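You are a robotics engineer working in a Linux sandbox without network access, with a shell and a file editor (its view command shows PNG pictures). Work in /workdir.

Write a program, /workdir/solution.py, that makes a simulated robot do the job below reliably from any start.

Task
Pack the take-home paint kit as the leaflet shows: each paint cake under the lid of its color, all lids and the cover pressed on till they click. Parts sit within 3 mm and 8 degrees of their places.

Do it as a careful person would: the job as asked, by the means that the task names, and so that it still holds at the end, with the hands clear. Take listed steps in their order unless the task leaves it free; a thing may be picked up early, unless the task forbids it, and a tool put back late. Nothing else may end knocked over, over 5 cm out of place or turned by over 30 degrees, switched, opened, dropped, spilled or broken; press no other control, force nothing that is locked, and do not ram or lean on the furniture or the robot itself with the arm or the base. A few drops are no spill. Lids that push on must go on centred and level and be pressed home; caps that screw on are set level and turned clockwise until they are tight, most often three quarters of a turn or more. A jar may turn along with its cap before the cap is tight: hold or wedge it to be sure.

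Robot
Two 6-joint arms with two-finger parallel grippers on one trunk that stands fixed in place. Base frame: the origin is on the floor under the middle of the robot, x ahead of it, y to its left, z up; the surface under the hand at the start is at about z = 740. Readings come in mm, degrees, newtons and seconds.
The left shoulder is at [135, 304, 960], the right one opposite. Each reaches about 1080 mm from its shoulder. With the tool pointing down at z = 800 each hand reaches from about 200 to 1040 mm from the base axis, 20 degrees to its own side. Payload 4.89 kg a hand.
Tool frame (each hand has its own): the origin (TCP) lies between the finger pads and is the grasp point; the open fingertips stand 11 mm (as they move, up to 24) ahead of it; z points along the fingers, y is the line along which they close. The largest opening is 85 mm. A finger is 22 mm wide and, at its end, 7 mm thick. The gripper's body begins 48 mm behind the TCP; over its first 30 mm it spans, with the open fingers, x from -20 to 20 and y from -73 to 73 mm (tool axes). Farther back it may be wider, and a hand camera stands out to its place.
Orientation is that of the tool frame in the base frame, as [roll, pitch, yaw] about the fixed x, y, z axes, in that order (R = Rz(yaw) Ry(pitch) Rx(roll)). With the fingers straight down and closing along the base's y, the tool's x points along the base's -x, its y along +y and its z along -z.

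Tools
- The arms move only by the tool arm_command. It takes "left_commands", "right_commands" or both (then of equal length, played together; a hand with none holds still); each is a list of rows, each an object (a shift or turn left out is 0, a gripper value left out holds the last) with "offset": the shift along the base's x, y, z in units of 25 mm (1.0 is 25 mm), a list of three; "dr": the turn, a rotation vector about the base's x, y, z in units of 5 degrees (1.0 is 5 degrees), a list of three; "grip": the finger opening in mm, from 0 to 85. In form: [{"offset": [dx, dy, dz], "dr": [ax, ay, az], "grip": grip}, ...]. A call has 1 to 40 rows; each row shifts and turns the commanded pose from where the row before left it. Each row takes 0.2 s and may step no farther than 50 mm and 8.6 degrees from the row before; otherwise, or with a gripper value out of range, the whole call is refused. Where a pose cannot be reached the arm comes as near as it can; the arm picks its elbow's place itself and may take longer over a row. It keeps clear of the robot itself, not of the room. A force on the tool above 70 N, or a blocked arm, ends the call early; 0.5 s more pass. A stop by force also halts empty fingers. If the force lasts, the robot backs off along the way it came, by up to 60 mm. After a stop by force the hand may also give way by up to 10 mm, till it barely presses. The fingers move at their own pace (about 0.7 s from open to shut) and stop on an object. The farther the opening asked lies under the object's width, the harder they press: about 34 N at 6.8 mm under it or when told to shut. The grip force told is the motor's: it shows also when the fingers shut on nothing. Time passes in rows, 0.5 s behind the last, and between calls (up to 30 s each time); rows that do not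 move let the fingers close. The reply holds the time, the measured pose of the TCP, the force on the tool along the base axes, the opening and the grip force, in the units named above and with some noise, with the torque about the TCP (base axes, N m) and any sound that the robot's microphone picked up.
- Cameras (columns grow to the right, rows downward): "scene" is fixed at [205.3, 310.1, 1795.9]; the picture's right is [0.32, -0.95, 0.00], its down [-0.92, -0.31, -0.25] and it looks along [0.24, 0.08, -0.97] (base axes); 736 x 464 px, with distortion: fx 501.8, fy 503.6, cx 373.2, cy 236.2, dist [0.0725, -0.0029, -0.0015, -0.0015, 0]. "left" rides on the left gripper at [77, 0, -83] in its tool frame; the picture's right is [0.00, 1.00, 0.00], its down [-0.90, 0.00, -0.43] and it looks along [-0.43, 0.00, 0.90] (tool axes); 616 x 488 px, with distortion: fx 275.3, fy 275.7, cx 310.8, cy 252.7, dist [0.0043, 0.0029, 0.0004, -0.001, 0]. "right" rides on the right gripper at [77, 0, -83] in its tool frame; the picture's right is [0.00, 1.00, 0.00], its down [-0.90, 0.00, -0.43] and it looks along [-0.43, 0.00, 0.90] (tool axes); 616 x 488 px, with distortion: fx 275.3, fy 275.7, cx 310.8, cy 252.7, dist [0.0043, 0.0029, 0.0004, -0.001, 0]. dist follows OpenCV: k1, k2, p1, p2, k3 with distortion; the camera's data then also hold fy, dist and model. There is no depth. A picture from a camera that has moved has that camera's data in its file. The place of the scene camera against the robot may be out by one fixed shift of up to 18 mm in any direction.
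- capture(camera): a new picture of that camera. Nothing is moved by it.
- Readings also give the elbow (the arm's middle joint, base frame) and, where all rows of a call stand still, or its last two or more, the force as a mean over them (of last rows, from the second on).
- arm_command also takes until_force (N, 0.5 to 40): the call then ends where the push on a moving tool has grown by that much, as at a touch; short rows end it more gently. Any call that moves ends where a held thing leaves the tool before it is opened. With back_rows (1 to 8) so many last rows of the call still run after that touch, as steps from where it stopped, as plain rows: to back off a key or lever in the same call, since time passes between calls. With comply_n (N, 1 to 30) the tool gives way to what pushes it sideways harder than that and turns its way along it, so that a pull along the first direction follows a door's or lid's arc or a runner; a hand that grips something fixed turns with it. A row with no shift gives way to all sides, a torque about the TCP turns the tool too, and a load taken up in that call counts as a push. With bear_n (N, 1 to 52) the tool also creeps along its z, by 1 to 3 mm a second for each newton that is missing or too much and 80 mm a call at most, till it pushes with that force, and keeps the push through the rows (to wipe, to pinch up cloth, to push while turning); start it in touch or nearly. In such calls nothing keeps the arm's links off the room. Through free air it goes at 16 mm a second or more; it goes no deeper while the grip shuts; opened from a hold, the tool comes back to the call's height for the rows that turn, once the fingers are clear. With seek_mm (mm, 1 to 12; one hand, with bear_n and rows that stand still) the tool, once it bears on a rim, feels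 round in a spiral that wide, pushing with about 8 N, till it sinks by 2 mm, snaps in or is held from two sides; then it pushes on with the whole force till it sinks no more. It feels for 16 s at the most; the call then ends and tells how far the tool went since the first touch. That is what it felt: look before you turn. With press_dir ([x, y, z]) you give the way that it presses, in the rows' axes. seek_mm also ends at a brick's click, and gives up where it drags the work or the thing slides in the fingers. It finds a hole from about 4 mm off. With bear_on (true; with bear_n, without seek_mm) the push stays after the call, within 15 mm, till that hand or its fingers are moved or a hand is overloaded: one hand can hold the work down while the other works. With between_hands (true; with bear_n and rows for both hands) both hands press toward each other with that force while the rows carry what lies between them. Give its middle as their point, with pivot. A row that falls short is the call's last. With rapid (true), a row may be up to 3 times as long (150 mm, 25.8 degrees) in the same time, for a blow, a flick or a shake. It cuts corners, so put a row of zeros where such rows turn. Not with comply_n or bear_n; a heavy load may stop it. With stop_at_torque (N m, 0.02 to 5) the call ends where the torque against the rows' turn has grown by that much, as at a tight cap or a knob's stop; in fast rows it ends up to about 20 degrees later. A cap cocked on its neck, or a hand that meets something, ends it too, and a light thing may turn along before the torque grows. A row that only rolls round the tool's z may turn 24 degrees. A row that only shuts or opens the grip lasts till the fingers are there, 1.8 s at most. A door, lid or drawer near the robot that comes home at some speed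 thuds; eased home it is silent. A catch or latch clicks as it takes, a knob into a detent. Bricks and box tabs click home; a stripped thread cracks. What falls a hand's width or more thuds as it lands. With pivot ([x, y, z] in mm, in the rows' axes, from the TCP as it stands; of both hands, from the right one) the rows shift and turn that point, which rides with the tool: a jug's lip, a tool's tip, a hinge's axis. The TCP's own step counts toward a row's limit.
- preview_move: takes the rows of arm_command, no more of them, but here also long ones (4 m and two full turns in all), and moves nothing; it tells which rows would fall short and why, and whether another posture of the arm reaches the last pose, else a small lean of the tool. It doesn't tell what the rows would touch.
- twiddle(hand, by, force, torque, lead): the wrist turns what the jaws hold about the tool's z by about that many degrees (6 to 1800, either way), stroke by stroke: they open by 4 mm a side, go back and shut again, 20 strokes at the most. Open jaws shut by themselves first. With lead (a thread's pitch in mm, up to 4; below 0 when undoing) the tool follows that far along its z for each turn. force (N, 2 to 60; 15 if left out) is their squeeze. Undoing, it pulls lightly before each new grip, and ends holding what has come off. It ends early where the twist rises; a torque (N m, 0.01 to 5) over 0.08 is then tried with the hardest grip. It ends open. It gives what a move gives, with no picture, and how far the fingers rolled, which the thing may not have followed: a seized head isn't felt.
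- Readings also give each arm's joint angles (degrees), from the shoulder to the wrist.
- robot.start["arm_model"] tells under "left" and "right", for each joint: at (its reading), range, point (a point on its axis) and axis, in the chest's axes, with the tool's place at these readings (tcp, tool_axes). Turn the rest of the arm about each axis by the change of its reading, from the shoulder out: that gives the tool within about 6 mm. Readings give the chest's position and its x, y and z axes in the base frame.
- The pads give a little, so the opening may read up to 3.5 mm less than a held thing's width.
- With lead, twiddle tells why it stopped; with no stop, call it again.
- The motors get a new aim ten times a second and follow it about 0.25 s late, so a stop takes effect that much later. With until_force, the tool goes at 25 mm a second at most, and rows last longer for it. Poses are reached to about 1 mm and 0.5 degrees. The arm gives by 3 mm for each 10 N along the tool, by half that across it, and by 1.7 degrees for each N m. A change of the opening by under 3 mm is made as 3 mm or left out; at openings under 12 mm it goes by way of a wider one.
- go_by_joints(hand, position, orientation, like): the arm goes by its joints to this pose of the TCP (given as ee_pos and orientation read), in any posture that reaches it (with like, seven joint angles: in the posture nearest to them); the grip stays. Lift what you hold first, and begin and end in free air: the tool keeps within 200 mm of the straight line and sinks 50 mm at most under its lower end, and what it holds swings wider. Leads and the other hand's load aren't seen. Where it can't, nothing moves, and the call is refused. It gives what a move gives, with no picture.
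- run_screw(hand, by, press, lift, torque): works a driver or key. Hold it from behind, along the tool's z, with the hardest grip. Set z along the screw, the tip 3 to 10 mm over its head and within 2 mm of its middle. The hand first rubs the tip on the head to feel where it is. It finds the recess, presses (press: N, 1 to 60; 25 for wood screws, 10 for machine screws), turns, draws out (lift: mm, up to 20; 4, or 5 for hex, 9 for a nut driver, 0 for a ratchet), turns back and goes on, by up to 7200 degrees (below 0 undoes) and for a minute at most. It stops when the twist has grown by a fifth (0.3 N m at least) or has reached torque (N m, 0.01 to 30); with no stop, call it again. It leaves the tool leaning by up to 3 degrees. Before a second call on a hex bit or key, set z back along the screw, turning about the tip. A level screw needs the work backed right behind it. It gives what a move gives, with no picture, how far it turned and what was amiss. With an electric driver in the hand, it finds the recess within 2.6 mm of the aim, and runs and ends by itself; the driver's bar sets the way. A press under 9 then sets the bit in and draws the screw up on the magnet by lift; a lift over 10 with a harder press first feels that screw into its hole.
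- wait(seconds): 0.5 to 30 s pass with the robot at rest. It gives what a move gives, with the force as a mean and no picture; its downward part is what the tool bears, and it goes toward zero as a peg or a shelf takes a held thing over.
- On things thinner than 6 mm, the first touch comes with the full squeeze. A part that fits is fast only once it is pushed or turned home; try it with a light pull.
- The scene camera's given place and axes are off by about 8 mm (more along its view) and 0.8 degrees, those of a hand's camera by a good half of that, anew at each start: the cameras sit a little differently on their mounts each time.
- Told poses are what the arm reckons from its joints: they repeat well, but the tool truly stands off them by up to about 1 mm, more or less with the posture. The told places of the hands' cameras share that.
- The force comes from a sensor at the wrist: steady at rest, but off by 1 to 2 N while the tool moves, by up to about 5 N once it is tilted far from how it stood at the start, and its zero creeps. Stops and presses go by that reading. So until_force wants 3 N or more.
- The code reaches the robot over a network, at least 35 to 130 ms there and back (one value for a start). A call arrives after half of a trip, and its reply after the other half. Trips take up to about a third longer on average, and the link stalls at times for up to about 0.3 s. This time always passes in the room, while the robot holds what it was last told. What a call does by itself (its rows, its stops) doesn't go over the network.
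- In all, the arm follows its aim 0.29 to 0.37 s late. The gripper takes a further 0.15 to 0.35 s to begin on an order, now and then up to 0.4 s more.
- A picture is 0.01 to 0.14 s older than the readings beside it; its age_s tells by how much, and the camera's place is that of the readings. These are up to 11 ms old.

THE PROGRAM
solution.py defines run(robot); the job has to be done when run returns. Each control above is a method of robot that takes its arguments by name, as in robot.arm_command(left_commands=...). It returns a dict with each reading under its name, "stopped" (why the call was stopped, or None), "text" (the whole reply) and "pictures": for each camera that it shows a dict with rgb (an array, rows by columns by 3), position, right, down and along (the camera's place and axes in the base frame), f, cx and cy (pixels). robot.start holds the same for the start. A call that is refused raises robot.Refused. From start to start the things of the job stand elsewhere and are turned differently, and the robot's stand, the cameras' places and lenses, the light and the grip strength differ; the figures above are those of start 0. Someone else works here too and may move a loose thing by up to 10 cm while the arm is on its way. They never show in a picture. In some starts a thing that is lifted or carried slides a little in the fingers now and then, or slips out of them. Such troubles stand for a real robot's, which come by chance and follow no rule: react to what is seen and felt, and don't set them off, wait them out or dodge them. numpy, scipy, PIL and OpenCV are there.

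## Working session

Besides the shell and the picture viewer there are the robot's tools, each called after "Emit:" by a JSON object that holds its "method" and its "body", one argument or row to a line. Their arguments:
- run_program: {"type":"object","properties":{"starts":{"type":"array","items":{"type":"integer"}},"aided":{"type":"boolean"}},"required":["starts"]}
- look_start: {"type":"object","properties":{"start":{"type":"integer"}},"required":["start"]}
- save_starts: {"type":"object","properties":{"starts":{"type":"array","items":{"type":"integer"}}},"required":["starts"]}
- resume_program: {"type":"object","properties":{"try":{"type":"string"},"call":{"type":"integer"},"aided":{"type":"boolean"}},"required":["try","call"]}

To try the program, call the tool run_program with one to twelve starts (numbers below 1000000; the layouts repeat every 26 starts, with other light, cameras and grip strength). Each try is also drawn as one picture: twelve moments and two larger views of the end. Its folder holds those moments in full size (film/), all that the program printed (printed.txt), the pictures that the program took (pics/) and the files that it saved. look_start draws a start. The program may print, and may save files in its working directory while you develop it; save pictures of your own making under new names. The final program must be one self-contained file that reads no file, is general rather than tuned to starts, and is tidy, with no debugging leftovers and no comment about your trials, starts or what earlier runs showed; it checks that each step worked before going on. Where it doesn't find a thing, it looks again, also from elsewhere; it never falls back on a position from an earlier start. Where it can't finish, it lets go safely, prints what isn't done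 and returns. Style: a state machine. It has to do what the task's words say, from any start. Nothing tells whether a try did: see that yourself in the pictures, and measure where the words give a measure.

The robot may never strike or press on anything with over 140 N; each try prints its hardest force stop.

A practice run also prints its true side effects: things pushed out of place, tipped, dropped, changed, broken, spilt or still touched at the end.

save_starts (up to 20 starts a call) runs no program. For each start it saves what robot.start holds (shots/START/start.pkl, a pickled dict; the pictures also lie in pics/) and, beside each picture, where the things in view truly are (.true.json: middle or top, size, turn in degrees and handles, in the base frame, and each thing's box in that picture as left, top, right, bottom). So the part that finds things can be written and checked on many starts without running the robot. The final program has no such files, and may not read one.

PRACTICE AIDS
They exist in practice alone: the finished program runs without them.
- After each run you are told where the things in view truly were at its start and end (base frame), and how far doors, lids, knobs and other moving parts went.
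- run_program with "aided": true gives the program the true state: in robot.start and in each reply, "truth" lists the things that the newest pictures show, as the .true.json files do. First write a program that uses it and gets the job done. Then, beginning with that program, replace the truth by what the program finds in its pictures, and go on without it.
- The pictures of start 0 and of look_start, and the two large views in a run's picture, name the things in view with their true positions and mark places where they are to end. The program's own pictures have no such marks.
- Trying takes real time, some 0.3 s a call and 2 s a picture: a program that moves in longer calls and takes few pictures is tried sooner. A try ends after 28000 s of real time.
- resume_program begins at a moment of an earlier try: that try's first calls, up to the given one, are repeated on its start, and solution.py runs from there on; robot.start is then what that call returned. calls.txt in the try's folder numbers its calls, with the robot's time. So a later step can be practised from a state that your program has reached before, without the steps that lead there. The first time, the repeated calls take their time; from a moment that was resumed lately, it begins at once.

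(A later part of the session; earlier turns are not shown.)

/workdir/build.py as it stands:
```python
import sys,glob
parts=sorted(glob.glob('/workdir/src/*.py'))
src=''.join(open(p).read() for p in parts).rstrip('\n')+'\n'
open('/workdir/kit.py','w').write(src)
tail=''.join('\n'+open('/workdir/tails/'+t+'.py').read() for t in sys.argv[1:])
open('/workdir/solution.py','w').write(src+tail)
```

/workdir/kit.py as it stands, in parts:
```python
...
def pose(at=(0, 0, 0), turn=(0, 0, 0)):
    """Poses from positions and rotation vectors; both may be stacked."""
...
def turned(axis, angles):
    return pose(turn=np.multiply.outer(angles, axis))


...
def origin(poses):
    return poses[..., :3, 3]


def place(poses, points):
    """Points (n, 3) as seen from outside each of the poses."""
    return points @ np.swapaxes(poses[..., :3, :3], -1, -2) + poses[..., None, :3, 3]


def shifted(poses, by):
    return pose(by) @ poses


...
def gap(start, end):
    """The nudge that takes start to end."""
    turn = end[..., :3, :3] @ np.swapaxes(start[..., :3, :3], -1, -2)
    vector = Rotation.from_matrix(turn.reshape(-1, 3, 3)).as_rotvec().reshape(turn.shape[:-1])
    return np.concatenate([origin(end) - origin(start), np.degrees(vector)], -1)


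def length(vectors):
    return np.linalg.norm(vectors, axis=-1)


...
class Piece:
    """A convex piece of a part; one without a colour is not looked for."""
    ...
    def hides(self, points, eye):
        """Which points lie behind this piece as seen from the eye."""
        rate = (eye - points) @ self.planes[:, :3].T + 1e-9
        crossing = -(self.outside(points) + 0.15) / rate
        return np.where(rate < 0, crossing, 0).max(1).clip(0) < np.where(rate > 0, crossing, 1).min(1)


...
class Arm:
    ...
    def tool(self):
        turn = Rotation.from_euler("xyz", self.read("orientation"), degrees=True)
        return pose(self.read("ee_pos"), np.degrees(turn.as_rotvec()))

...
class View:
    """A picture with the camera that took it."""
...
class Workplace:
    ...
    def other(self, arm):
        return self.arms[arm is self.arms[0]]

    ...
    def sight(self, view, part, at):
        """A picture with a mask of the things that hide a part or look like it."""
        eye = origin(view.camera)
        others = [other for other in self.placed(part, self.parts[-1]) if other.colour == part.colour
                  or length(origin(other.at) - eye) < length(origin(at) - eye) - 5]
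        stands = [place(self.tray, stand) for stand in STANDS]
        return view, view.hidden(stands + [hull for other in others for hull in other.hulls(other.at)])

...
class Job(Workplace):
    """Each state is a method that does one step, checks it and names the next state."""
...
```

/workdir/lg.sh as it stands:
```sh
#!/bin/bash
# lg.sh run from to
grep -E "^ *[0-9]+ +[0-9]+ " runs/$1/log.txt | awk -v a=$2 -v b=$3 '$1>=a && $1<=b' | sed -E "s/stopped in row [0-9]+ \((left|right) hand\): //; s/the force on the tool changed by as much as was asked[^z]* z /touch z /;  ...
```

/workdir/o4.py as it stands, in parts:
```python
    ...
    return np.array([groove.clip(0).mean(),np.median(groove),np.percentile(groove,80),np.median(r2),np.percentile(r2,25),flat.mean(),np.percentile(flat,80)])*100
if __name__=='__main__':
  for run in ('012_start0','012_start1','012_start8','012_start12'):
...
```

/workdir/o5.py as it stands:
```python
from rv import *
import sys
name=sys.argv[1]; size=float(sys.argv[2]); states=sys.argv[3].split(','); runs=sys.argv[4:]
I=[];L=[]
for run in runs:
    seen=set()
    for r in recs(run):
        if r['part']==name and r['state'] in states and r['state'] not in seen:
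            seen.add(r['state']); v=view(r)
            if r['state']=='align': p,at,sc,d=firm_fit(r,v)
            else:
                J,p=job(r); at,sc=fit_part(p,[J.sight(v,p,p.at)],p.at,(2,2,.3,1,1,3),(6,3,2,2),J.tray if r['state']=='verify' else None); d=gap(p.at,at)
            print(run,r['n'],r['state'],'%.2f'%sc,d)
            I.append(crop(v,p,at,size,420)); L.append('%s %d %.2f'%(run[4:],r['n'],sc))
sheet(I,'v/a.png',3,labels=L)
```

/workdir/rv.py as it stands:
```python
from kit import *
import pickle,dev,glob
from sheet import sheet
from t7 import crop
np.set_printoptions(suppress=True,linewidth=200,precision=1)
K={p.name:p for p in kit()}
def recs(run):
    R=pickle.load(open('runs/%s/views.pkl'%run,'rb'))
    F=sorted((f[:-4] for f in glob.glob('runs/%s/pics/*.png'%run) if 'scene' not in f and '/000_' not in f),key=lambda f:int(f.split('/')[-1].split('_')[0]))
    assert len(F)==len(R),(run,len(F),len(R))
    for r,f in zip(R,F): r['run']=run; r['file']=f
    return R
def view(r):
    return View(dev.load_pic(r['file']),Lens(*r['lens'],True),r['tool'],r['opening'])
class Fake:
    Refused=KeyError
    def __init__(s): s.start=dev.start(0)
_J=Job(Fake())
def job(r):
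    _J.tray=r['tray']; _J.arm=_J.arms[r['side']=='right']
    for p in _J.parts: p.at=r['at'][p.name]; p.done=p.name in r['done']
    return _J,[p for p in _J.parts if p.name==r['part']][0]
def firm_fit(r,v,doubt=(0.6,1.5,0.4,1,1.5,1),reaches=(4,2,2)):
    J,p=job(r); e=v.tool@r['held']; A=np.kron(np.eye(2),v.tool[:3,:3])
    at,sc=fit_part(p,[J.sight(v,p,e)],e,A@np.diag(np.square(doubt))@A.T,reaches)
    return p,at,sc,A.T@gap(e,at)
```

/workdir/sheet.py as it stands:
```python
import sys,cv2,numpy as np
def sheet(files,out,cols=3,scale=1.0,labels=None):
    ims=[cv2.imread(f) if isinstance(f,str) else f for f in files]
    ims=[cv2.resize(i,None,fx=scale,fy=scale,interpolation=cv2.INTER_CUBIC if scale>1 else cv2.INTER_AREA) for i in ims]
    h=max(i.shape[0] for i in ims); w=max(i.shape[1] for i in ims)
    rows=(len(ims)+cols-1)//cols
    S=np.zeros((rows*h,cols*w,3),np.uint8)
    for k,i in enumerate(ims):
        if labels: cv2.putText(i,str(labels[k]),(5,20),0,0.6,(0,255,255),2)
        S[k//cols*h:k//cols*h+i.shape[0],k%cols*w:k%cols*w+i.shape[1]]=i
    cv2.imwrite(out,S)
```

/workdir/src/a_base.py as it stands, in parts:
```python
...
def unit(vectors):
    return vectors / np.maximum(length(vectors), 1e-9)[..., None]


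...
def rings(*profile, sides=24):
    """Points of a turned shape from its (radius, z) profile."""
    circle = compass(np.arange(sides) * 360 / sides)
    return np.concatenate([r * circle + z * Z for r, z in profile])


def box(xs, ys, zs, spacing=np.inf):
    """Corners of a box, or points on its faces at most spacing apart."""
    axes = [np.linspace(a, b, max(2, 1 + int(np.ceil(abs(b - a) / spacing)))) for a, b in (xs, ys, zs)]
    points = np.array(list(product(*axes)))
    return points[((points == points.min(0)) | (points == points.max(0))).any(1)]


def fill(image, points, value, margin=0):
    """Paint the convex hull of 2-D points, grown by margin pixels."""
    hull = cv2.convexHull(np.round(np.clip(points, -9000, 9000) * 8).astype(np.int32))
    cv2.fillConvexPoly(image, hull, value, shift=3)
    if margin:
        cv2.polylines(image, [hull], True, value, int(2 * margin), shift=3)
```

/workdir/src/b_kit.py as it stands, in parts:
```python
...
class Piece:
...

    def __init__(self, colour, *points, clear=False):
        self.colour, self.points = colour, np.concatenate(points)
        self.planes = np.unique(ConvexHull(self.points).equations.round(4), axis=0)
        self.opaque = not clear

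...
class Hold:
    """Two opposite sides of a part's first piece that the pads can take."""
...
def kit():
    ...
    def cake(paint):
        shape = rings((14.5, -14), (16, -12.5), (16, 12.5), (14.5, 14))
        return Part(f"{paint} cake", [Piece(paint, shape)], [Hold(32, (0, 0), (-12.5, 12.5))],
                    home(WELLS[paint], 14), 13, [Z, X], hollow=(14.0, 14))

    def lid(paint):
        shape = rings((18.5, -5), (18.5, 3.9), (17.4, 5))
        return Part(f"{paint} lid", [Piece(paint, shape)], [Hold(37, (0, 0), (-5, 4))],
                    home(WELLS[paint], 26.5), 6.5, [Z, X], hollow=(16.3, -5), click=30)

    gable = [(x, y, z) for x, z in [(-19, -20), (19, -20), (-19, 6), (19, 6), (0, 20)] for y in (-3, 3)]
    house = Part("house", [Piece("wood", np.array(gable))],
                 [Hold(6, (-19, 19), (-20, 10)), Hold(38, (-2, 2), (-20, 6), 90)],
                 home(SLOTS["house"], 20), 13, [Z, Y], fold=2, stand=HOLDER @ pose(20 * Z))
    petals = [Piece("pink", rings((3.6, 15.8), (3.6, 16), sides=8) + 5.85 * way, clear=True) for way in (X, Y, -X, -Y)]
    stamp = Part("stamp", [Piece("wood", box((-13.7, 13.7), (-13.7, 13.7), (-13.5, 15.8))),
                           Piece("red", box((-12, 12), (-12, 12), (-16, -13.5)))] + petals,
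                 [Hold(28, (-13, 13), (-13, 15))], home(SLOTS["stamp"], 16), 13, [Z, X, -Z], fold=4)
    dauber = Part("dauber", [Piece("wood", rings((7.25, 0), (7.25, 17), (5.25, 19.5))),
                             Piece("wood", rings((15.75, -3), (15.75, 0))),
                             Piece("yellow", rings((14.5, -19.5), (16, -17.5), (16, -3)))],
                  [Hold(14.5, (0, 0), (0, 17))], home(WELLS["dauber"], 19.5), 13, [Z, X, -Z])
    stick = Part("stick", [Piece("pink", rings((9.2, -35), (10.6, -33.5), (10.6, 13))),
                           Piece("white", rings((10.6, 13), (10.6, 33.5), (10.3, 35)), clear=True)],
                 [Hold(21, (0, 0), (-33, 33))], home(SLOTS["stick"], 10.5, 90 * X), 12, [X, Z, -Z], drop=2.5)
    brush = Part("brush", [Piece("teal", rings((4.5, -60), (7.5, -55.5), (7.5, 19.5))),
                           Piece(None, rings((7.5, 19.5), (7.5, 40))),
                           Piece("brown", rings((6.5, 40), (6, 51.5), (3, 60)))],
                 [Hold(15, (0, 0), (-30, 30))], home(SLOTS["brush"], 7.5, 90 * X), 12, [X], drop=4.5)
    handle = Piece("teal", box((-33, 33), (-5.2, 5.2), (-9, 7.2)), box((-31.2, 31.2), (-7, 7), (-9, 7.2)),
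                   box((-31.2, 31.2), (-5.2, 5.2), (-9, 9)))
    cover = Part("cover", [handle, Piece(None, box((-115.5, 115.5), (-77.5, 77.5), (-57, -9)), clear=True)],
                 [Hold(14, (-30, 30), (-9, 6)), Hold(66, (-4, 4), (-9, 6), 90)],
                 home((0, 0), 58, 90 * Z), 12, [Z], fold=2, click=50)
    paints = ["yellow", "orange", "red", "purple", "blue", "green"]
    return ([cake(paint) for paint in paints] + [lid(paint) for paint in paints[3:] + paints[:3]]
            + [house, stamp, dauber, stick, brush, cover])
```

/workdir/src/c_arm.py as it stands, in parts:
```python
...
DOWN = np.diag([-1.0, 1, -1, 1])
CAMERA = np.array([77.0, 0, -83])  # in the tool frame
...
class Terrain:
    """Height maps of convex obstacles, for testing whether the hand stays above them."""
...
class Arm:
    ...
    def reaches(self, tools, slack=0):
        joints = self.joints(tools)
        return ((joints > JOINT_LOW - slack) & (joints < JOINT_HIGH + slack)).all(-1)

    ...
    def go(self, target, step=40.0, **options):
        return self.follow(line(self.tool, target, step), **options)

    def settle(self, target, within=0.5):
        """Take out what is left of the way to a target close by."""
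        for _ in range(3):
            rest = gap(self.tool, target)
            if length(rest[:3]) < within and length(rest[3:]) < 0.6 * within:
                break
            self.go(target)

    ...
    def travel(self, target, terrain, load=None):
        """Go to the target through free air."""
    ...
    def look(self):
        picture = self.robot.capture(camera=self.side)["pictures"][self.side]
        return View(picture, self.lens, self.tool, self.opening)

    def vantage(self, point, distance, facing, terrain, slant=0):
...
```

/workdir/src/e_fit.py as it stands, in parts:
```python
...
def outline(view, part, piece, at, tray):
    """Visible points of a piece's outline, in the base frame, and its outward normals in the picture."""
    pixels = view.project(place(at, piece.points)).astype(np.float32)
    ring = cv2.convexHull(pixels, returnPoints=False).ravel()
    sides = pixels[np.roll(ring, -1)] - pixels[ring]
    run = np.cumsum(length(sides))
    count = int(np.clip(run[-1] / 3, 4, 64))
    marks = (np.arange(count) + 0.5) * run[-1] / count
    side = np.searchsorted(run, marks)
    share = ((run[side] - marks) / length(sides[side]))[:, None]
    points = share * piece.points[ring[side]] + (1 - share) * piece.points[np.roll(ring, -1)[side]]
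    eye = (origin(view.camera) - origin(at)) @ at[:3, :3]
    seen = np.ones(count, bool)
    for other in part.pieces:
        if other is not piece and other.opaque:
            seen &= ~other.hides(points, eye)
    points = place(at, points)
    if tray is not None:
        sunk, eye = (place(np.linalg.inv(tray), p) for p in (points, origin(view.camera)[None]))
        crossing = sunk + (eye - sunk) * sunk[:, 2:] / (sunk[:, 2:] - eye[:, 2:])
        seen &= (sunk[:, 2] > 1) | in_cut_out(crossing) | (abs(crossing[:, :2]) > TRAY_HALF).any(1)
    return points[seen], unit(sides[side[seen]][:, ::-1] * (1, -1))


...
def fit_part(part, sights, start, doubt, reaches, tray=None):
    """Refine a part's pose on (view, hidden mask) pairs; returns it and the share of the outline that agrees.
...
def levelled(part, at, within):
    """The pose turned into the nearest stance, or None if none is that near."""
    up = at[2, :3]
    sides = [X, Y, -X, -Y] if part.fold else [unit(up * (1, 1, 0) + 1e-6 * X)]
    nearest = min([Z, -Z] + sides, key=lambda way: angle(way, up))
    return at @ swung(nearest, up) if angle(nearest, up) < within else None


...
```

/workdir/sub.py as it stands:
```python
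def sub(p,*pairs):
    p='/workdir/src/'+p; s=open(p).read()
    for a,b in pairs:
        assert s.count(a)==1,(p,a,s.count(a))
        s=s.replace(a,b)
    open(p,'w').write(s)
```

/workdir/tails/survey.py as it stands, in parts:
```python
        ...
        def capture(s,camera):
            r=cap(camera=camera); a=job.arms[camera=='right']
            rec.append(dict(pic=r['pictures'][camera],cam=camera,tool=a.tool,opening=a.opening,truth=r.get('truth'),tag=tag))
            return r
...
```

```bash
cd /workdir && ./lg.sh 012_start12 410 600| grep -v "plan"; python o5.py cover 110 aim,align,verify 012_start12; cp v/a.png v/b.png; python o5.py brush 140 aim,align,verify 012_start12;  cp v/a.png v/c.png; python o5.py stick 95 aim,align,verify 012_start12; python -c "
from sheet import sheet
sheet(['v/b.png','v/c.png','v/a.png'],'v/a.png',1)"
```

```text
 414 608 fit dauber 0.31 [0.2 -0.3 -1.2 1.1 0.1 0.]
 414 608 verify dauber -> CHOOSE at [551.5 484.4 775.5] tilt 0 TRUE d=[-0.5 0.4 -0.5] tilt 0
 420 620 locate stick 0.72 [376.3 906.7 761.5] tilt 90
 420 620 find stick -> PLAN at [376.3 906.7 761.5] tilt 90 TRUE d=[0.3 0.7 -1.5] tilt 0
 422 623 aim 0.81 [0.3 -0.3 -0. -0. -0. 0.1]
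 422 623 aim stick -> GRASP at [376.6 906.4 761.5] tilt 90 TRUE d=[0.6 0.4 -1.5] tilt 0
 429 632 grasp stick -> CARRY opening 20.8
 431 639 fit stick 0.69 [1.7 -0.9 0.9 0.1 0.8 0.1]
 431 639 tray 60 [-0.2 -0.2 -0. -0. -0.3 0.1]
 434 645 insert stick -> RELEASE rest [0.2 0. -0.3 -0. 0.1 -0.1]
 437 648 fit stick 0.58 [0.4 0.3 0.1 0.3 0. 0.9]
 437 648 verify stick -> CHOOSE at [454.8 477.4 766.3] tilt 89 TRUE d=[-1.2 0.4 -0.7] tilt 0
 443 669 locate brush 0.65 [360.1 637.5 758.5] tilt 90
 443 669 find brush -> PLAN at [360.1 637.5 758.5] tilt 90 TRUE d=[0.1 0.5 -0.5] tilt 0
 445 672 aim 0.71 [0.3 0.3 -0. -0. 0. 0.3]
 445 672 aim brush -> GRASP at [360.3 637.8 758.5] tilt 90 TRUE d=[0.3 0.8 -0.5] tilt 0
 451 680 grasp brush -> CARRY opening 14.8
 453 684 fit brush 0.46 [1. -0.9 0.5 -0. -0.4 0.1]
 453 684 tray 48 [-0.9 0.6 0.5 0.2 0.1 0.3]
 459 690 {uf: 5} touch z 791.5 F [-0.5, -0.1, -0.5] 
 459 693 insert brush -> RELEASE rest [0.5 -0. 2.6 0.5 -0.1 -0.1]
 462 695 fit brush 0.54 [1. 0.4 -0.2 0.4 -0. 0.5]
 462 695 verify brush -> CHOOSE at [454.2 588.8 764.2] tilt 90 TRUE d=[-0.8 0.8 0.2] tilt 0
 468 703 fit purple lid 0.85 [1.1 0.7 -1.1 0.3 0.6 0.]
 468 703 fit blue lid 0.84 [0.8 0.3 -0.7 0.1 0. 0.1]
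 468 703 fit green lid 0.78 [0.6 0.7 -0.2 0.6 -0.1 0.1]
 468 703 fit yellow lid 0.75 [0.5 0.9 -0.5 0.7 -0.7 0.1]
 468 703 fit orange lid 0.77 [0.8 0.3 -0.3 -0.6 -0.3 0.1]
 468 703 fit red lid 0.72 [0.3 0.2 -0.2 -0.3 -0.2 0.1]
 468 703 fit house 0.72 [-0.5 0.4 -0.4 0.1 0.1 -0.6]
 468 703 fit stamp 0.77 [0.8 0.1 0. 0.7 1.1 -0.2]
 468 703 fit dauber 0.31 [-1.1 0.8 0.2 -0.6 -0.2 0.1]
 468 703 fit stick 0.58 [0.4 0.6 -0. 1. -0. 1.]
 468 703 fit brush 0.58 [0.7 -0.4 0.7 -0.1 0.1 0.4]
 468 703 inspect cover -> CHOOSE 
 474 714 locate cover 0.43 [524.6 830. 808.] tilt 0
 474 714 find cover -> PLAN at [524.6 830. 808.] tilt 0 
 476 718 aim 0.53 [0.6 0.2 -0. 0. 0. 0.1]
 476 718 aim cover -> GRASP at [525.2 830.2 808.] tilt 0 
 483 727 grasp cover -> CARRY opening 13.9
 485 729 fit cover 0.39 [0.1 0.5 -0. 0. -1.2 -0.9] LOOSE 0.65 [-0.7 0.5 3.1 0.2 -8.1 -0.9]
 485 729 tray 87 [-0.2 0.2 -0.2 -0.1 -0. 0.1]
 487 730 {uf: 6} touch z 869.4 F [-0.1, 0.3, -2.5] 
 488 733 insert cover -> CARRY rest [0.3 -0.1 80.1 0.2 -0. -0.2]
 490 734 fit cover 0.56 [-0.1 0.2 -0.2 0.2 -1.8 -0.1] LOOSE 0.65 [0.2 0.3 0.2 0. -4.4 -0.2]
 490 734 tray 93 [-0.1 0.2 -0.2 -0.1 -0. 0.2]
 496 740 {uf: 5} touch z 846.3 F [0.0, -0.2, -1.8] 
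 497 742 {'bear_n': 10, 'seek_mm': 3} it sank and bears again, or is held from two sides z 832.8 F [-0.1, 0.2, 0.5]
 497 747 insert cover -> RELEASE rest [-0.7 -0.4 -2.6 -0.4 0.1 0.5]
 500 750 fit cover 0.51 [0. -0.1 -0.2 0.2 -0.1 -0.3] LOOSE 0.63 [-0.1 -0.1 -2.6 11.3 0.9 -0.1]
 506 760 fit cover 0.43 [-0.7 -0.6 1. 1.1 -0.4 0.5] LOOSE 0.52 [-0.1 -1. 1.6 2.3 -1.9 0.2]
 506 760 verify cover -> PRESS at [504.9 545.4 814.] tilt 0 
 509 763 {uf: 4} touch z 850.4 F [-0.6, 0.2, 0.1] 
 510 764 {'bear_n': 35.0} None snap z 849.0 F [-6.4, -4.7, 30.8] 
 511 767 press cover -> CHOOSE 
012_start12 476 aim 0.54 [ 0.6  0.1 -0.1  0.2  0.1  0.1]
012_start12 485 align 0.39 [ 0.1  0.5 -0.   0.  -1.2 -0.9]
012_start12 500 verify 0.51 [ 0.  -0.2 -0.   0.1 -0.  -0.3]
012_start12 445 aim 0.70 [ 0.3  0.3 -0.  -0.  -0.   0.3]
012_start12 453 align 0.46 [ 1.  -0.9  0.5 -0.  -0.4  0.1]
012_start12 462 verify 0.55 [1.  0.7 0.  0.2 0.  0.7]
012_start12 422 aim 0.81 [ 0.2 -0.2 -0.  -0.3 -0.4  0.1]
012_start12 431 align 0.69 [ 1.7 -0.9  0.9  0.1  0.8  0.1]
012_start12 437 verify 0.58 [ 0.5  0.3  0.1  0.1 -0.   0.9]
```

View /workdir/v/a.png

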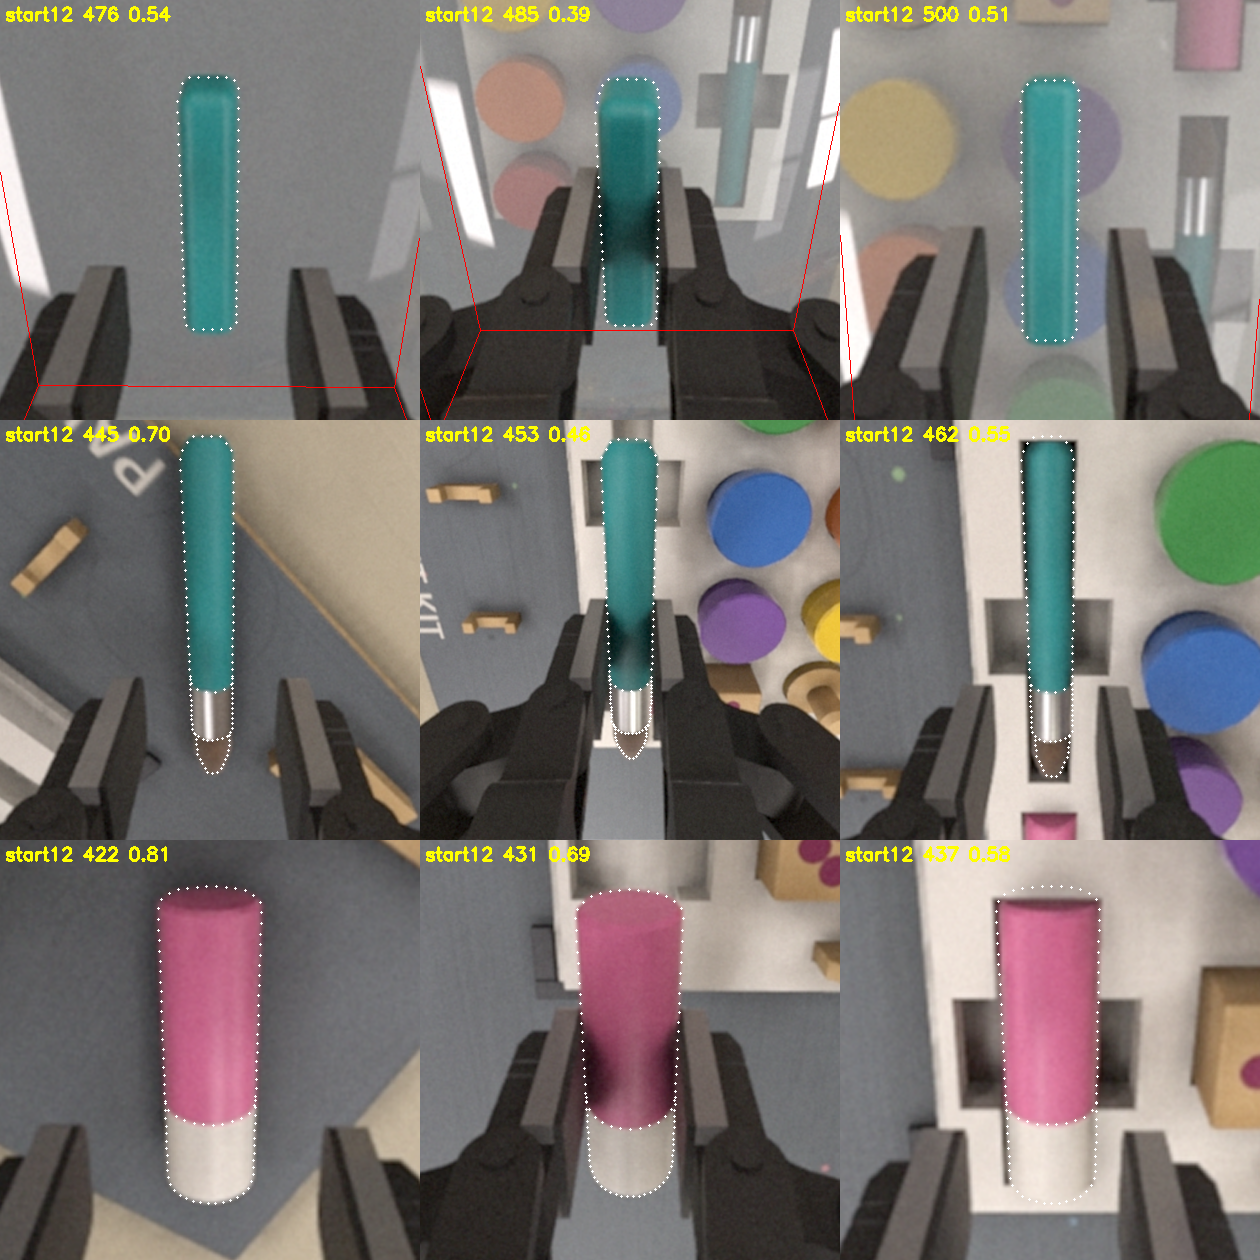

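```bash
cd /workdir && cat sub.py && cat > e1.py <<'E'
from sub import sub
sub('e_fit.py',("""        if other is not piece and other.opaque:
            seen &= ~other.hides(points, eye)
""","""        if other is not piece and other.opaque:
            seen &= ~other.hides(points, eye)
            if other.colour == piece.colour:  # no edge shows in front of the same colour
                seen &= ~other.hides(2 * points - eye, points)
"""))
sub('a_base.py',("""def fill(image""",'''def rounded(xs, ys, zs, radius):
    """Points of a box with rounded edges."""
    ball = unit(box((-1, 1), (-1, 1), (-1, 1), 1))
    core = box(*[(a + radius, b - radius) for a, b in (xs, ys, zs)])
    points = (core[:, None] + radius * ball).reshape(-1, 3)
    return points[ConvexHull(points).vertices]


def fill(image'''))
E
python e1.py; python build.py log
cat > shp.py <<'E'
from rv import *
import sys,kit as KK
def stamp(a,z0,z1,b,ra,pr,po,pz):
    petals = [Piece("pink", rings((pr, pz), (pr, pz+.1), sides=16) + po * way, clear=True) for way in (X, Y, -X, -Y)]
    return [Piece("wood", rounded((-a, a), (-a, a), (z0, z1),max(b,.01))),Piece("red", box((-ra, ra), (-ra, ra), (-16, z0)))] + petals
def dauber(h,ht,c,d,d0,d1,s,s0,sc):
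    return [Piece("wood", rings((h, d1), (h, ht-c), (h-c, ht))),Piece("wood", rings((d, d0), (d, d1))),Piece("yellow", rings((s-sc, s0), (s, s0+sc), (s, d0)))]
def cover(a,b,z0,z1,r): return [Piece("teal",rounded((-a,a),(-b,b),(z0,z1),r)),K['cover'].pieces[1]]
def cake(r,z0,z1,c0,c1): return [Piece(None,rings((r-c0,z0),(r,z0+c0),(r,z1-c1),(r-c1,z1)))]
def lid(r,z0,z1,c0,c1): return cake(r,z0,z1,c0,c1)
def house(a,t,z0,z1,z2): return [Piece("wood",np.array([(x, y, z) for x, z in [(-a, z0), (a, z0), (-a, z1), (a, z1), (0, z2)] for y in (-t, t)]))]
def stick(r,z0,c0,z1,r1,z2,c2): return [Piece("pink", rings((r-c0, z0), (r, z0+c0), (r, z1))),Piece("white", rings((r1, z1), (r1, z2-c2), (r1-c2, z2)), clear=True)]
def brush(r0,z0,zc,r,z1,z2,rb,rm,zm,rt,zt): return [Piece("teal", rings((r0, z0), (r, zc), (r, z1))),Piece(None, rings((r, z1), (r, z2))),Piece("brown", rings((rb, z2), (rm, zm), (rt, zt)))]
P0=dict(stamp=[13.9,-13.2,15.8,.8,13,3.8,5.9,15.9],dauber=[7.1,19.5,2,16,-3,0,16,-19.5,1.5],cover=[33,7,-9,9,3],cake=[16,-14,14,1.5,.8],lid=[18.5,-5,5,.1,1.1],house=[19,3,-20,6,20],stick=[10.6,-35,1.4,13,10.6,35,.5],brush=[4.5,-60,-55.5,7.5,19.5,40,6.5,6,51.5,3,60])
def cases(name,runs,most=30):
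    C=[]
    for run in runs:
        R=recs(run); prev=None
        for i,r in enumerate(R):
            if name not in r['part']: continue
            if r['state']=='aim' and R[i+1:] and R[i+1]['state']=='align':
                J,p=job(r); v=view(r); C.append(('aim',p,[J.sight(v,p,p.at)],p.at,np.diag(np.square((2,2,.05,.05,.05,3) if levelled(p,p.at,.5) is not None else (1,1,1,2,2,2)))))
                r=R[i+1]; J,p=job(r); v=view(r); e=v.tool@r['held']; A=np.kron(np.eye(2),v.tool[:3,:3])
                C.append(('hand',p,[J.sight(v,p,e)],e,A@np.diag(np.square((1,1.5,.05,.2,.2,.5)))@A.T))
            if r['state']=='find' and i+3<len(R) and R[i+3]['state']=='aim' and R[i+3]['part']==r['part']:
                J,p=job(R[i+3]); C.append(('find',p,[J.sight(view(q),p,p.at) for q in R[i:i+3]],p.at,np.diag(np.square((2,2,.05,.05,.05,3) if levelled(p,p.at,.5) is not None else (2,2,2,3,3,3)))))
    return C[::1+len(C)//most]
def build(name,x,p):
    pcs=globals()[name](*x)
    if name in('cake','lid'): pcs[0].colour=p.colour
    return replace(p,pieces=pcs)
def score(name,x,C):
    M={}
    return np.mean([fit_part(M.setdefault(p.name,None) or M.__setitem__(p.name,build(name,x,p)) or M[p.name],S,at,D,(3,2))[1] for k,p,S,at,D in C])
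if __name__=='__main__':
    runs=[r for r in sorted(__import__('os').listdir('runs')) if r>=sys.argv[1]]
    for name in sys.argv[2:]:
        C=cases(name,runs); x=np.array(P0[name],float)
        old=np.mean([fit_part(p,S,at,D,(3,2))[1] for k,p,S,at,D in C])
        C=[(k,p,S,fit_part(build(name,x,p),S,at,D,(4,3,2))[0],D) for k,p,S,at,D in C]
        best=first=score(name,x,C)
        for step in (.5,.25,.25,.1):
            for i in range(len(x)):
                for sg in (1,-1):
                    while True:
                        y=x.copy(); y[i]+=sg*step; s=score(name,y,C)
                        if s>best+.0015: x,best=y,s
                        else: break
        print(name,len(C),'%.2f %.2f %.2f'%(old,first,best),x.round(2).tolist(),flush=True)
E
(python shp.py 012 stamp dauber cover house > s1.txt &) ; python shp.py 012 cake lid stick brush; cat s1.txt
```

```text
def sub(p,*pairs):
    p='/workdir/src/'+p; s=open(p).read()
    for a,b in pairs:
        assert s.count(a)==1,(p,a,s.count(a))
        s=s.replace(a,b)
    open(p,'w').write(s)
cake 20 0.70 0.65 0.71 [16.0, -14.25, 13.5, 1.5, 1.55]
lid 25 0.76 0.77 0.77 [18.5, -4.75, 5.0, 0.1, 1.1]
stick 6 0.67 0.68 0.73 [10.5, -34.6, 1.4, 13.0, 10.6, 34.5, 0.5]
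brush 6 0.60 0.60 0.68 [4.5, -59.5, -55.5, 7.4, 19.5, 40.35, 6.75, 6.5, 51.5, 3.75, 59.25]
stamp 7 0.60 0.72 0.81 [13.9, -12.2, 15.8, 0.8, 13.4, 3.8, 5.75, 16.4]
dauber 6 0.62 0.63 0.69 [6.85, 19.5, 2.0, 16.25, -3.75, -1.5, 16.0, -19.75, 1.5]
cover 3 0.44 0.51 0.75 [34.1, 6.5, -10.0, 8.4, 2.35]
house 7 0.50 0.50 0.50 [19.0, 3.0, -19.5, 6.0, 19.75]
```

```bash
cd /workdir && cat > e1.py <<'E'
from sub import sub
sub('b_kit.py',
("shape = rings((14.5, -14), (16, -12.5), (16, 12.5), (14.5, 14))","shape = rings((14.5, -14.2), (16, -12.7), (16, 12.1), (14.5, 13.6))"),
("shape = rings((18.5, -5), (18.5, 3.9), (17.4, 5))","shape = rings((18.5, -4.8), (18.5, 3.9), (17.4, 5))"),
("""rings((3.6, 15.8), (3.6, 16), sides=8) + 5.85 * way""","""rings((3.8, 15.9), (3.8, 16), sides=16) + 5.75 * way"""),
("""box((-13.7, 13.7), (-13.7, 13.7), (-13.5, 15.8))""","""rounded((-13.9, 13.9), (-13.9, 13.9), (-12.2, 15.8), 0.8)"""),
("""box((-12, 12), (-12, 12), (-16, -13.5))""","""box((-13.4, 13.4), (-13.4, 13.4), (-16, -12.2))"""),
("""rings((7.25, 0), (7.25, 17), (5.25, 19.5))""","""rings((6.9, -1.5), (6.9, 17.5), (4.9, 19.5))"""),
("""rings((15.75, -3), (15.75, 0))""","""rings((16.2, -3.7), (16.2, -1.5))"""),
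("""rings((14.5, -19.5), (16, -17.5), (16, -3))""","""rings((14.5, -19.5), (16, -18), (16, -3.7))"""),
("Hold(14.5, (0, 0), (0, 17))","Hold(14.3, (0, 0), (-1, 17))"),
("rings((9.2, -35), (10.6, -33.5), (10.6, 13))","rings((9.1, -34.6), (10.5, -33.2), (10.5, 13))"),
("rings((10.6, 13), (10.6, 33.5), (10.3, 35))","rings((10.6, 13), (10.6, 34), (10.1, 34.6))"),
("rings((4.5, -60), (7.5, -55.5), (7.5, 19.5))","rings((4.5, -59.5), (7.4, -55.5), (7.4, 19.5))"),
("rings((7.5, 19.5), (7.5, 40))","rings((7.4, 19.5), (7.4, 40.3))"),
("rings((6.5, 40), (6, 51.5), (3, 60))","rings((6.7, 40.3), (6.5, 51.5), (3.7, 59.4))"),
("""Piece("teal", box((-33, 33), (-5.2, 5.2), (-9, 7.2)), box((-31.2, 31.2), (-7, 7), (-9, 7.2)),
                   box((-31.2, 31.2), (-5.2, 5.2), (-9, 9)))""","""Piece("teal", rounded((-34, 34), (-6.6, 6.6), (-9.8, 8.5), 2.5))"""),
("""    def __init__(self, colour, *points, clear=False):
        self.colour, self.points = colour, np.concatenate(points)
""","""    def __init__(self, colour, points, clear=False):
        self.colour, self.points = colour, points
"""))
E
python e1.py; python build.py log
cat > h1.py <<'E'
from rv import *
import sys
for run in sys.argv[1:]:
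    R=recs(run)
    for i,r in enumerate(R):
        if r['state']=='align' and R[i-1]['state']=='aim':
            q=R[i-1]; J,p=job(q); v=view(q)
            a0=p.at; a1,s0=fit_part(p,[J.sight(v,p,p.at)],p.at,(2,2,.05,.05,.05,3) if levelled(p,p.at,.5) is not None else (1,1,.5,1,1,1),(6,3,2,2))
            v=view(r); p,at,sc,d=firm_fit(r,v,(.5,1.5,.4,1,1,1)); _,at2,sc2,d2=firm_fit(r,v,(5,1.5,5,5,12,5),(14,9,5,3,2,2))
            print(run[9:],r['n'],'%-11s'%p.name,'%.2f %.2f %.2f'%(s0,sc,sc2),d[[0,2,4]],d2[[0,2,3,4,5]],'y %.1f'%(np.linalg.inv(v.tool)@at)[1,3])
E
python h1.py 012_start0 012_start8 012_start12
```

```text
0 58 yellow cake 0.64 0.72 0.78 [ 0.5 -0.1  0.3] [ 1.8 -1.3 -0.2 -4.2 -0.7] y -0.3
0 84 orange cake 0.66 0.73 0.75 [ 0.1  0.2 -0.1] [-2.3  2.3  2.4  7.1  0.1] y -0.9
0 102 red cake    0.81 0.70 0.75 [ 0.1  0.2 -0.2] [ 1.3 -0.7 -0.8 -6.2 -2. ] y -0.1
0 122 purple cake 0.78 0.74 0.76 [-0.9 -0.4 -0.2] [-0.4 -0.8  0.6 -3.2 -0.7] y -0.4
0 139 blue cake   0.73 0.70 0.80 [-1.  -0.1 -0.7] [-0.8 -0.1  0.2 -5.1 -1.4] y -0.6
0 165 green cake  0.57 0.64 0.65 [ 0.1  0.1 -0. ] [ 0.1  0.1  0.1 -0.1  0.2] y 0.3
0 187 green cake  0.61 0.58 0.67 [-0.8  0.   2.6] [-0.9  0.   1.4  2.8  1.4] y 0.6
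0 209 green cake  0.80 0.48 0.52 [ 0.  -0.1  0.1] [ 0.7 -0.9  0.5  0.1  0.3] y -0.3
0 234 purple lid  0.81 0.31 0.71 [-1.  -0.5 -0.5] [-1.5 -0.9 -6.1  1.1  2.9] y 1.4
0 268 blue lid    0.84 0.79 0.79 [0.4 0.3 0.3] [ 0.2  0.5  0.1  0.2 -1.1] y -0.8
0 299 green lid   0.81 0.79 0.81 [ 0.6  0.3 -0.2] [ 0.4  0.6  0.  -1.2 -0.6] y -0.9
0 338 green lid   0.75 0.63 0.75 [-0.4  0.2  1.1] [-1.4  1.2  1.9  1.2 -1.8] y 0.2
0 378 green lid   0.74 0.80 0.82 [-0.4 -0.4 -0.8] [ 0.  -0.9 -0.7 -0.5  0. ] y -0.5
0 409 green lid   0.73 0.80 0.83 [-0.4 -0.3 -0.6] [-0.7  0.1  0.7 -1.2  0. ] y -0.8
0 442 green lid   0.71 0.72 0.80 [0.1 0.1 0. ] [-0.1  0.3  3.  -0.4  0.7] y -0.9
0 475 green lid   0.74 0.74 0.81 [-0.3 -0.3 -0.7] [-0.4 -0.2  1.9 -1.2 -0.5] y -0.9
0 508 green lid   0.76 0.76 0.81 [0.  0.4 1.3] [-0.9  1.6  0.6  0.1 -0.4] y 0.8
0 539 green lid   0.75 0.78 0.82 [ 0.3 -0.  -1.2] [-0.2  0.5  1.4 -2.4  0. ] y -0.9
0 572 green lid   0.73 0.52 0.63 [1.  0.5 0.6] [ 2.1 -0.9  0.2  4.1 -0.4] y -0.5
8 44 yellow cake 0.65 0.76 0.77 [ 0.   0.1 -0.1] [ 0.5 -0.2 -0.6 -2.7 -0.4] y 2.0
8 61 orange cake 0.71 0.67 0.73 [-0.9 -0.2 -0.5] [-0.6 -0.2  1.3 -5.3 -0.4] y 1.8
8 87 red cake    0.75 0.75 0.79 [-0.8 -0.3 -0.5] [-0.8 -0.1  0.4 -3.6  1.2] y 1.7
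8 107 purple cake 0.68 0.74 0.77 [1.  0.5 0.3] [0.9 0.7 1.  1.3 1.3] y 1.6
8 127 blue cake   0.78 0.64 0.76 [-1.  -0.  -0.8] [-1.3  0.5  0.3 -3.5  0.2] y 1.8
8 146 green cake  0.75 0.73 0.76 [-0.2  0.  -0.3] [ 0.2 -0.1  0.7 -3.7 -1.3] y 0.1
8 165 purple lid  0.78 0.66 0.70 [-0.6 -0.3 -0. ] [-1.9  1.3 -0.1 -2.5 -1.2] y 2.0
8 194 blue lid    0.84 0.06 0.76 [-0.1 -0.1 -0. ] [-4.3 -3.3 -0.8 -0.8  0.5] y -1.5
8 217 green lid   0.83 0.73 0.78 [-0.5 -0.2  0. ] [-1.3  0.9 -0.1 -1.6 -0.6] y 1.4
8 241 yellow lid  0.77 0.75 0.77 [ 0.8  0.3 -0.6] [ 0.6  0.6 -1.3 -1.8 -0.1] y 1.7
8 266 orange lid  0.83 0.70 0.75 [-1.  -0.2  0.1] [-1.8  1.  -1.4 -1.6  0.5] y 1.9
8 297 red lid     0.84 0.66 0.79 [-0.1  0.4  0.2] [-1.3  1.5  0.1 -0.2 -0.2] y 0.3
8 328 house       0.00 0.57 0.74 [0. 0. 0.] [ 0.4  5.  -0.6  5.3  0.3] y 1.2
8 348 stamp       0.76 0.80 0.81 [-1.7 -0.5  0.3] [-2.1  0.1  0.   0.6  0.1] y 1.1
8 411 stamp       0.81 0.77 0.79 [-1.5 -0.4  0.1] [-2.1  0.5 -0.4  0.6 -0. ] y 1.0
8 445 dauber      0.69 0.71 0.72 [-0.9 -0.3 -0.3] [-1.  -0.3  0.7 -0.5  0. ] y 1.4
8 493 stick       0.80 0.78 0.80 [ 0.2  0.3 -0.1] [-0.2  1.   0.9 -1.  -0.1] y -0.9
8 516 brush       0.83 0.69 0.69 [-0.1 -0.1  0.1] [ 0.1 -0.4  0.8  0.2 -0.5] y 0.9
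12 52 yellow cake 0.77 0.64 0.72 [ 0.3  0.5 -0.2] [ 0.2  1.  -0.5 -2.5 -0.2] y 1.7
12 72 orange cake 0.71 0.67 0.75 [ 0.2  0.6 -0.8] [ 0.   1.   1.4 -1.8  1.1] y 0.7
12 92 red cake    0.76 0.66 0.72 [-0.8 -0.2 -0.5] [-0.3 -0.4 -0.2 -5.5  0.5] y 1.5
12 112 purple cake 0.68 0.64 0.74 [ 0.1  0.7 -0.6] [-0.8  1.8  1.   0.8  0.4] y 0.7
12 132 blue cake   0.75 0.67 0.77 [-1.1  0.  -0.8] [-1.   0.2  0.8 -4.2 -2.2] y 0.9
12 149 green cake  0.73 0.68 0.77 [-0.7 -0.1 -0.4] [-0.5 -0.2  0.5 -4.   0.1] y 1.6
12 175 purple lid  0.82 0.40 0.80 [-1.8 -0.9 -1. ] [-0.5 -3.8 -0.2  3.  -0.6] y 0.9
12 199 blue lid    0.81 0.70 0.71 [-0.4 -0.1  0.2] [-1.1  0.8  0.3 -1.1 -1. ] y 1.2
12 230 green lid   0.81 0.66 0.72 [0.6 0.5 0.6] [-0.2  1.7 -0.  -0.8 -0.2] y -0.1
12 253 yellow lid  0.74 0.74 0.78 [-0.4 -0.1 -0.2] [-0.9  0.7 -1.4 -2.   1.3] y 0.8
12 277 orange lid  0.79 0.72 0.75 [ 0.1  0.1 -0.2] [-0.2  0.9 -1.5 -1.9 -0.3] y 0.9
12 300 red lid     0.80 0.73 0.79 [-0.4  0.2  0.4] [-1.   1.3 -1.9 -1.5  0.7] y 1.2
12 328 house       0.00 0.54 0.70 [0.5 0.2 0.4] [-0.1  2.5  0.   1.1  1.1] y 0.9
12 358 stamp       0.76 0.79 0.80 [-1.4 -0.4  0.6] [-1.6 -0.1  0.1  0.7  0.3] y 0.5
12 390 dauber      0.67 0.72 0.70 [-0.4 -0.1 -0.3] [-0.5  0.   0.6 -0.4 -0.4] y 1.2
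12 431 stick       0.79 0.75 0.78 [ 1.9  0.8 -0. ] [ 2.1  0.8  2.2 -0.3  0. ] y -0.7
12 453 brush       0.70 0.48 0.50 [ 1.3  0.3 -0.3] [ 1.5  0.5  0.3 -1.1  0.3] y -0.9
12 485 cover       0.83 0.66 0.67 [ 0.1  0.  -0.3] [ 0.   0.2  0.4 -0.8 -0.1] y 0.7
```

```bash
cd /workdir && cat > h2.py <<'E'
from rv import *
import sys
for run in sys.argv[1:]:
    R=recs(run); M=np.array([np.linalg.inv(r['tool'])@view(r).told for r in R]); 
    m=M[np.argmin([length(origin(M)-origin(a)).sum() for a in M])]
    print(run,origin(m))
    for st in('aim','align','verify','calibrate','find'):
        d=np.array([gap(m,a) for a,r in zip(M,R) if r['state']==st]); print(st,d.std(0).round(2).tolist(),abs(d).max(0))
E
python h2.py 012_start8 012_start12; ls runs/012_start8/pics | head -5; cat runs/012_start8/pics/$(ls runs/012_start8/pics | grep json | sed -n 12p)
```

```text
012_start8 [ 77.1   1.1 -81.8]
aim [0.82, 0.54, 0.2, 0.06, 0.06, 0.04] [1.4 2.1 0.5 0.2 0.1 0.1]
align [0.84, 0.58, 0.23, 0.05, 0.06, 0.04] [1.7 1.9 1.1 0.1 0.2 0.1]
verify [0.91, 0.84, 0.3, 0.05, 0.06, 0.03] [1.6 2.1 0.8 0.1 0.2 0.1]
calibrate [1.0, 0.97, 0.19, 0.06, 0.04, 0.02] [1.7 2.1 0.3 0.2 0.1 0.1]
find [0.96, 1.04, 0.46, 0.06, 0.06, 0.04] [1.8 2.7 0.9 0.2 0.2 0.1]
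012_start12 [ 77.1   1.  -81.7]
aim [0.77, 0.61, 0.16, 0.08, 0.06, 0.03] [1.6 1.9 0.3 0.1 0.1 0.1]
align [0.72, 0.69, 0.22, 0.07, 0.05, 0.06] [1.6 2.1 0.5 0.2 0.1 0.2]
verify [0.72, 0.81, 0.35, 0.06, 0.05, 0.03] [1.4 2.3 1.1 0.2 0.1 0.1]
calibrate [0.78, 1.03, 0.27, 0.05, 0.07, 0.03] [1.4 2.2 0.6 0.1 0.2 0.1]
find [0.86, 0.94, 0.37, 0.07, 0.07, 0.03] [1.6 2.4 0.7 0.2 0.2 0.1]
000_left.json
000_left.png
000_right.json
000_right.png
000_scene.json
{"position": [425.9, 608.9, 1010.6], "right": [-0.2657, 0.964, -0.0062], "down": [0.871, 0.2428, 0.4272], "along": [0.4133, 0.1081, -0.9041], "f": 275.3, "cx": 310.8, "cy": 252.7, "fy": 275.7, "dist": [0.0043, 0.0029, 0.0004, -0.001, 0], "model": "radial", "age_s": 0.019}
```

```bash
cd /workdir && cat > h2.py <<'E'
from rv import *
import sys
np.set_printoptions(precision=2)
for run in sys.argv[1:]:
    R=recs(run); T=np.array([r['tool'] for r in R]); C=np.array([view(r).told for r in R])
    A=np.concatenate([np.concatenate([t[:3,:3],np.eye(3)],1) for t in T]); b=(origin(C)-origin(T)).ravel()
    x=np.linalg.lstsq(A,b,rcond=None)[0]; res=(b-A@x).reshape(-1,3)
    print(run,x,res.std(0),abs(res).max(0), 'mount',R[-1]['lens'][0])
    print('   rot',gap(T[0],T[0])[3:], np.degrees(Rotation.from_matrix(np.swapaxes(T[:,:3,:3],1,2)@C[:,:3,:3]).mean().as_rotvec()))
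E
python h2.py 012_start0 012_start1 012_start8 012_start12
```

```text
012_start0 [ 76.89  -0.02 -82.95   0.92   0.17  -0.89] [0.21 0.19 0.21] [0.62 0.69 0.59] mount [ 4.37 -4.88  2.7   0.1   0.49 -0.39]
   rot [0. 0. 0.] [-19.96 -20.04  88.48]
012_start1 [ 76.88  -0.01 -83.02  -0.76  -1.07  -1.36] [0.17 0.17 0.19] [0.45 0.49 0.54] mount [ 2.08  1.55 -0.24 -0.01 -0.05 -0.28]
   rot [0. 0. 0.] [-19.99 -20.01  88.44]
012_start8 [ 76.84  -0.02 -83.04  -1.01   1.11  -1.49] [0.17 0.18 0.18] [0.53 0.46 0.58] mount [ 3.81 -2.64 -2.76 -0.15 -0.24  0.02]
   rot [0. 0. 0.] [-19.99 -19.99  88.46]
012_start12 [ 76.88  -0.02 -83.17  -0.84   1.01  -1.42] [0.21 0.19 0.2 ] [0.68 0.59 0.58] mount [ 3.1   1.21 13.19  0.35 -0.06 -0.2 ]
   rot [0. 0. 0.] [-20.03 -20.01  88.28]
```

```bash
cd /workdir && cat > e1.py <<'E'
from sub import sub
sub('c_arm.py',("""        picture = self.robot.capture(camera=self.side)["pictures"][self.side]
        return View(picture, self.lens, self.tool, self.opening)
""","""        self.readings.update(self.robot.capture(camera=self.side))
        picture = dict(self.readings["pictures"][self.side], position=place(self.tool, CAMERA[None])[0])
        return View(picture, self.lens, self.tool, self.opening)
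"""))
E
python e1.py
cat > tails/acc.py <<'E'
np.set_printoptions(suppress=True,linewidth=200,precision=2)
def run(robot):
    J=Job(robot); arm=J.arm; rng=np.random.default_rng(0); T=Terrain([],700)
    r=robot.capture(camera='left'); print([k for k in r if k.startswith('left')])
    res={}
    for k in range(8):
        tgt=pose((rng.uniform(480,560),rng.uniform(380,480),930))@turned(Z,rng.uniform(-90,90))@turned(Y,rng.choice([0,0,20,-30]))@DOWN
        if not arm.reaches(tgt): continue
        for mode in 'ABCD':
            arm.travel(shifted(tgt,50*Z-35*unit(tgt[:3,0]*(1,1,0))),T); t0=arm.readings['t']
            if mode=='A':
                arm.go(shifted(tgt,50*Z)); arm.go(shifted(tgt,5*Z),5,until_force=6); arm.settle(shifted(tgt,5*Z),.35)
            if mode=='B':
                arm.go(shifted(tgt,50*Z))
                for h in (20,12,5): arm.go(shifted(tgt,h*Z),5,until_force=6)
            if mode=='C':
                arm.go(shifted(tgt,50*Z)); side=np.cross(Z,unit((origin(tgt)-arm.base)*(1,1,0)))
                for h,s in ((20,4),(12,2),(5,0)): arm.go(shifted(tgt,h*Z+s*side),5,until_force=6)
            if mode=='D':
                arm.go(shifted(tgt,50*Z)); arm.go(shifted(tgt,5*Z),5,until_force=6)
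            e0=gap(shifted(tgt,5*Z),arm.tool)
            arm.go(tgt,2,until_force=5); e=gap(tgt,arm.tool)
            res.setdefault(mode,[]).append(np.concatenate([e0,e,[arm.readings['t']-t0]]))
    for m,v in res.items(): v=np.array(v); print(m,np.sqrt((v**2).mean(0)),abs(v).max(0)[6:8])
E
python build.py acc
```

```text
(no output)
```

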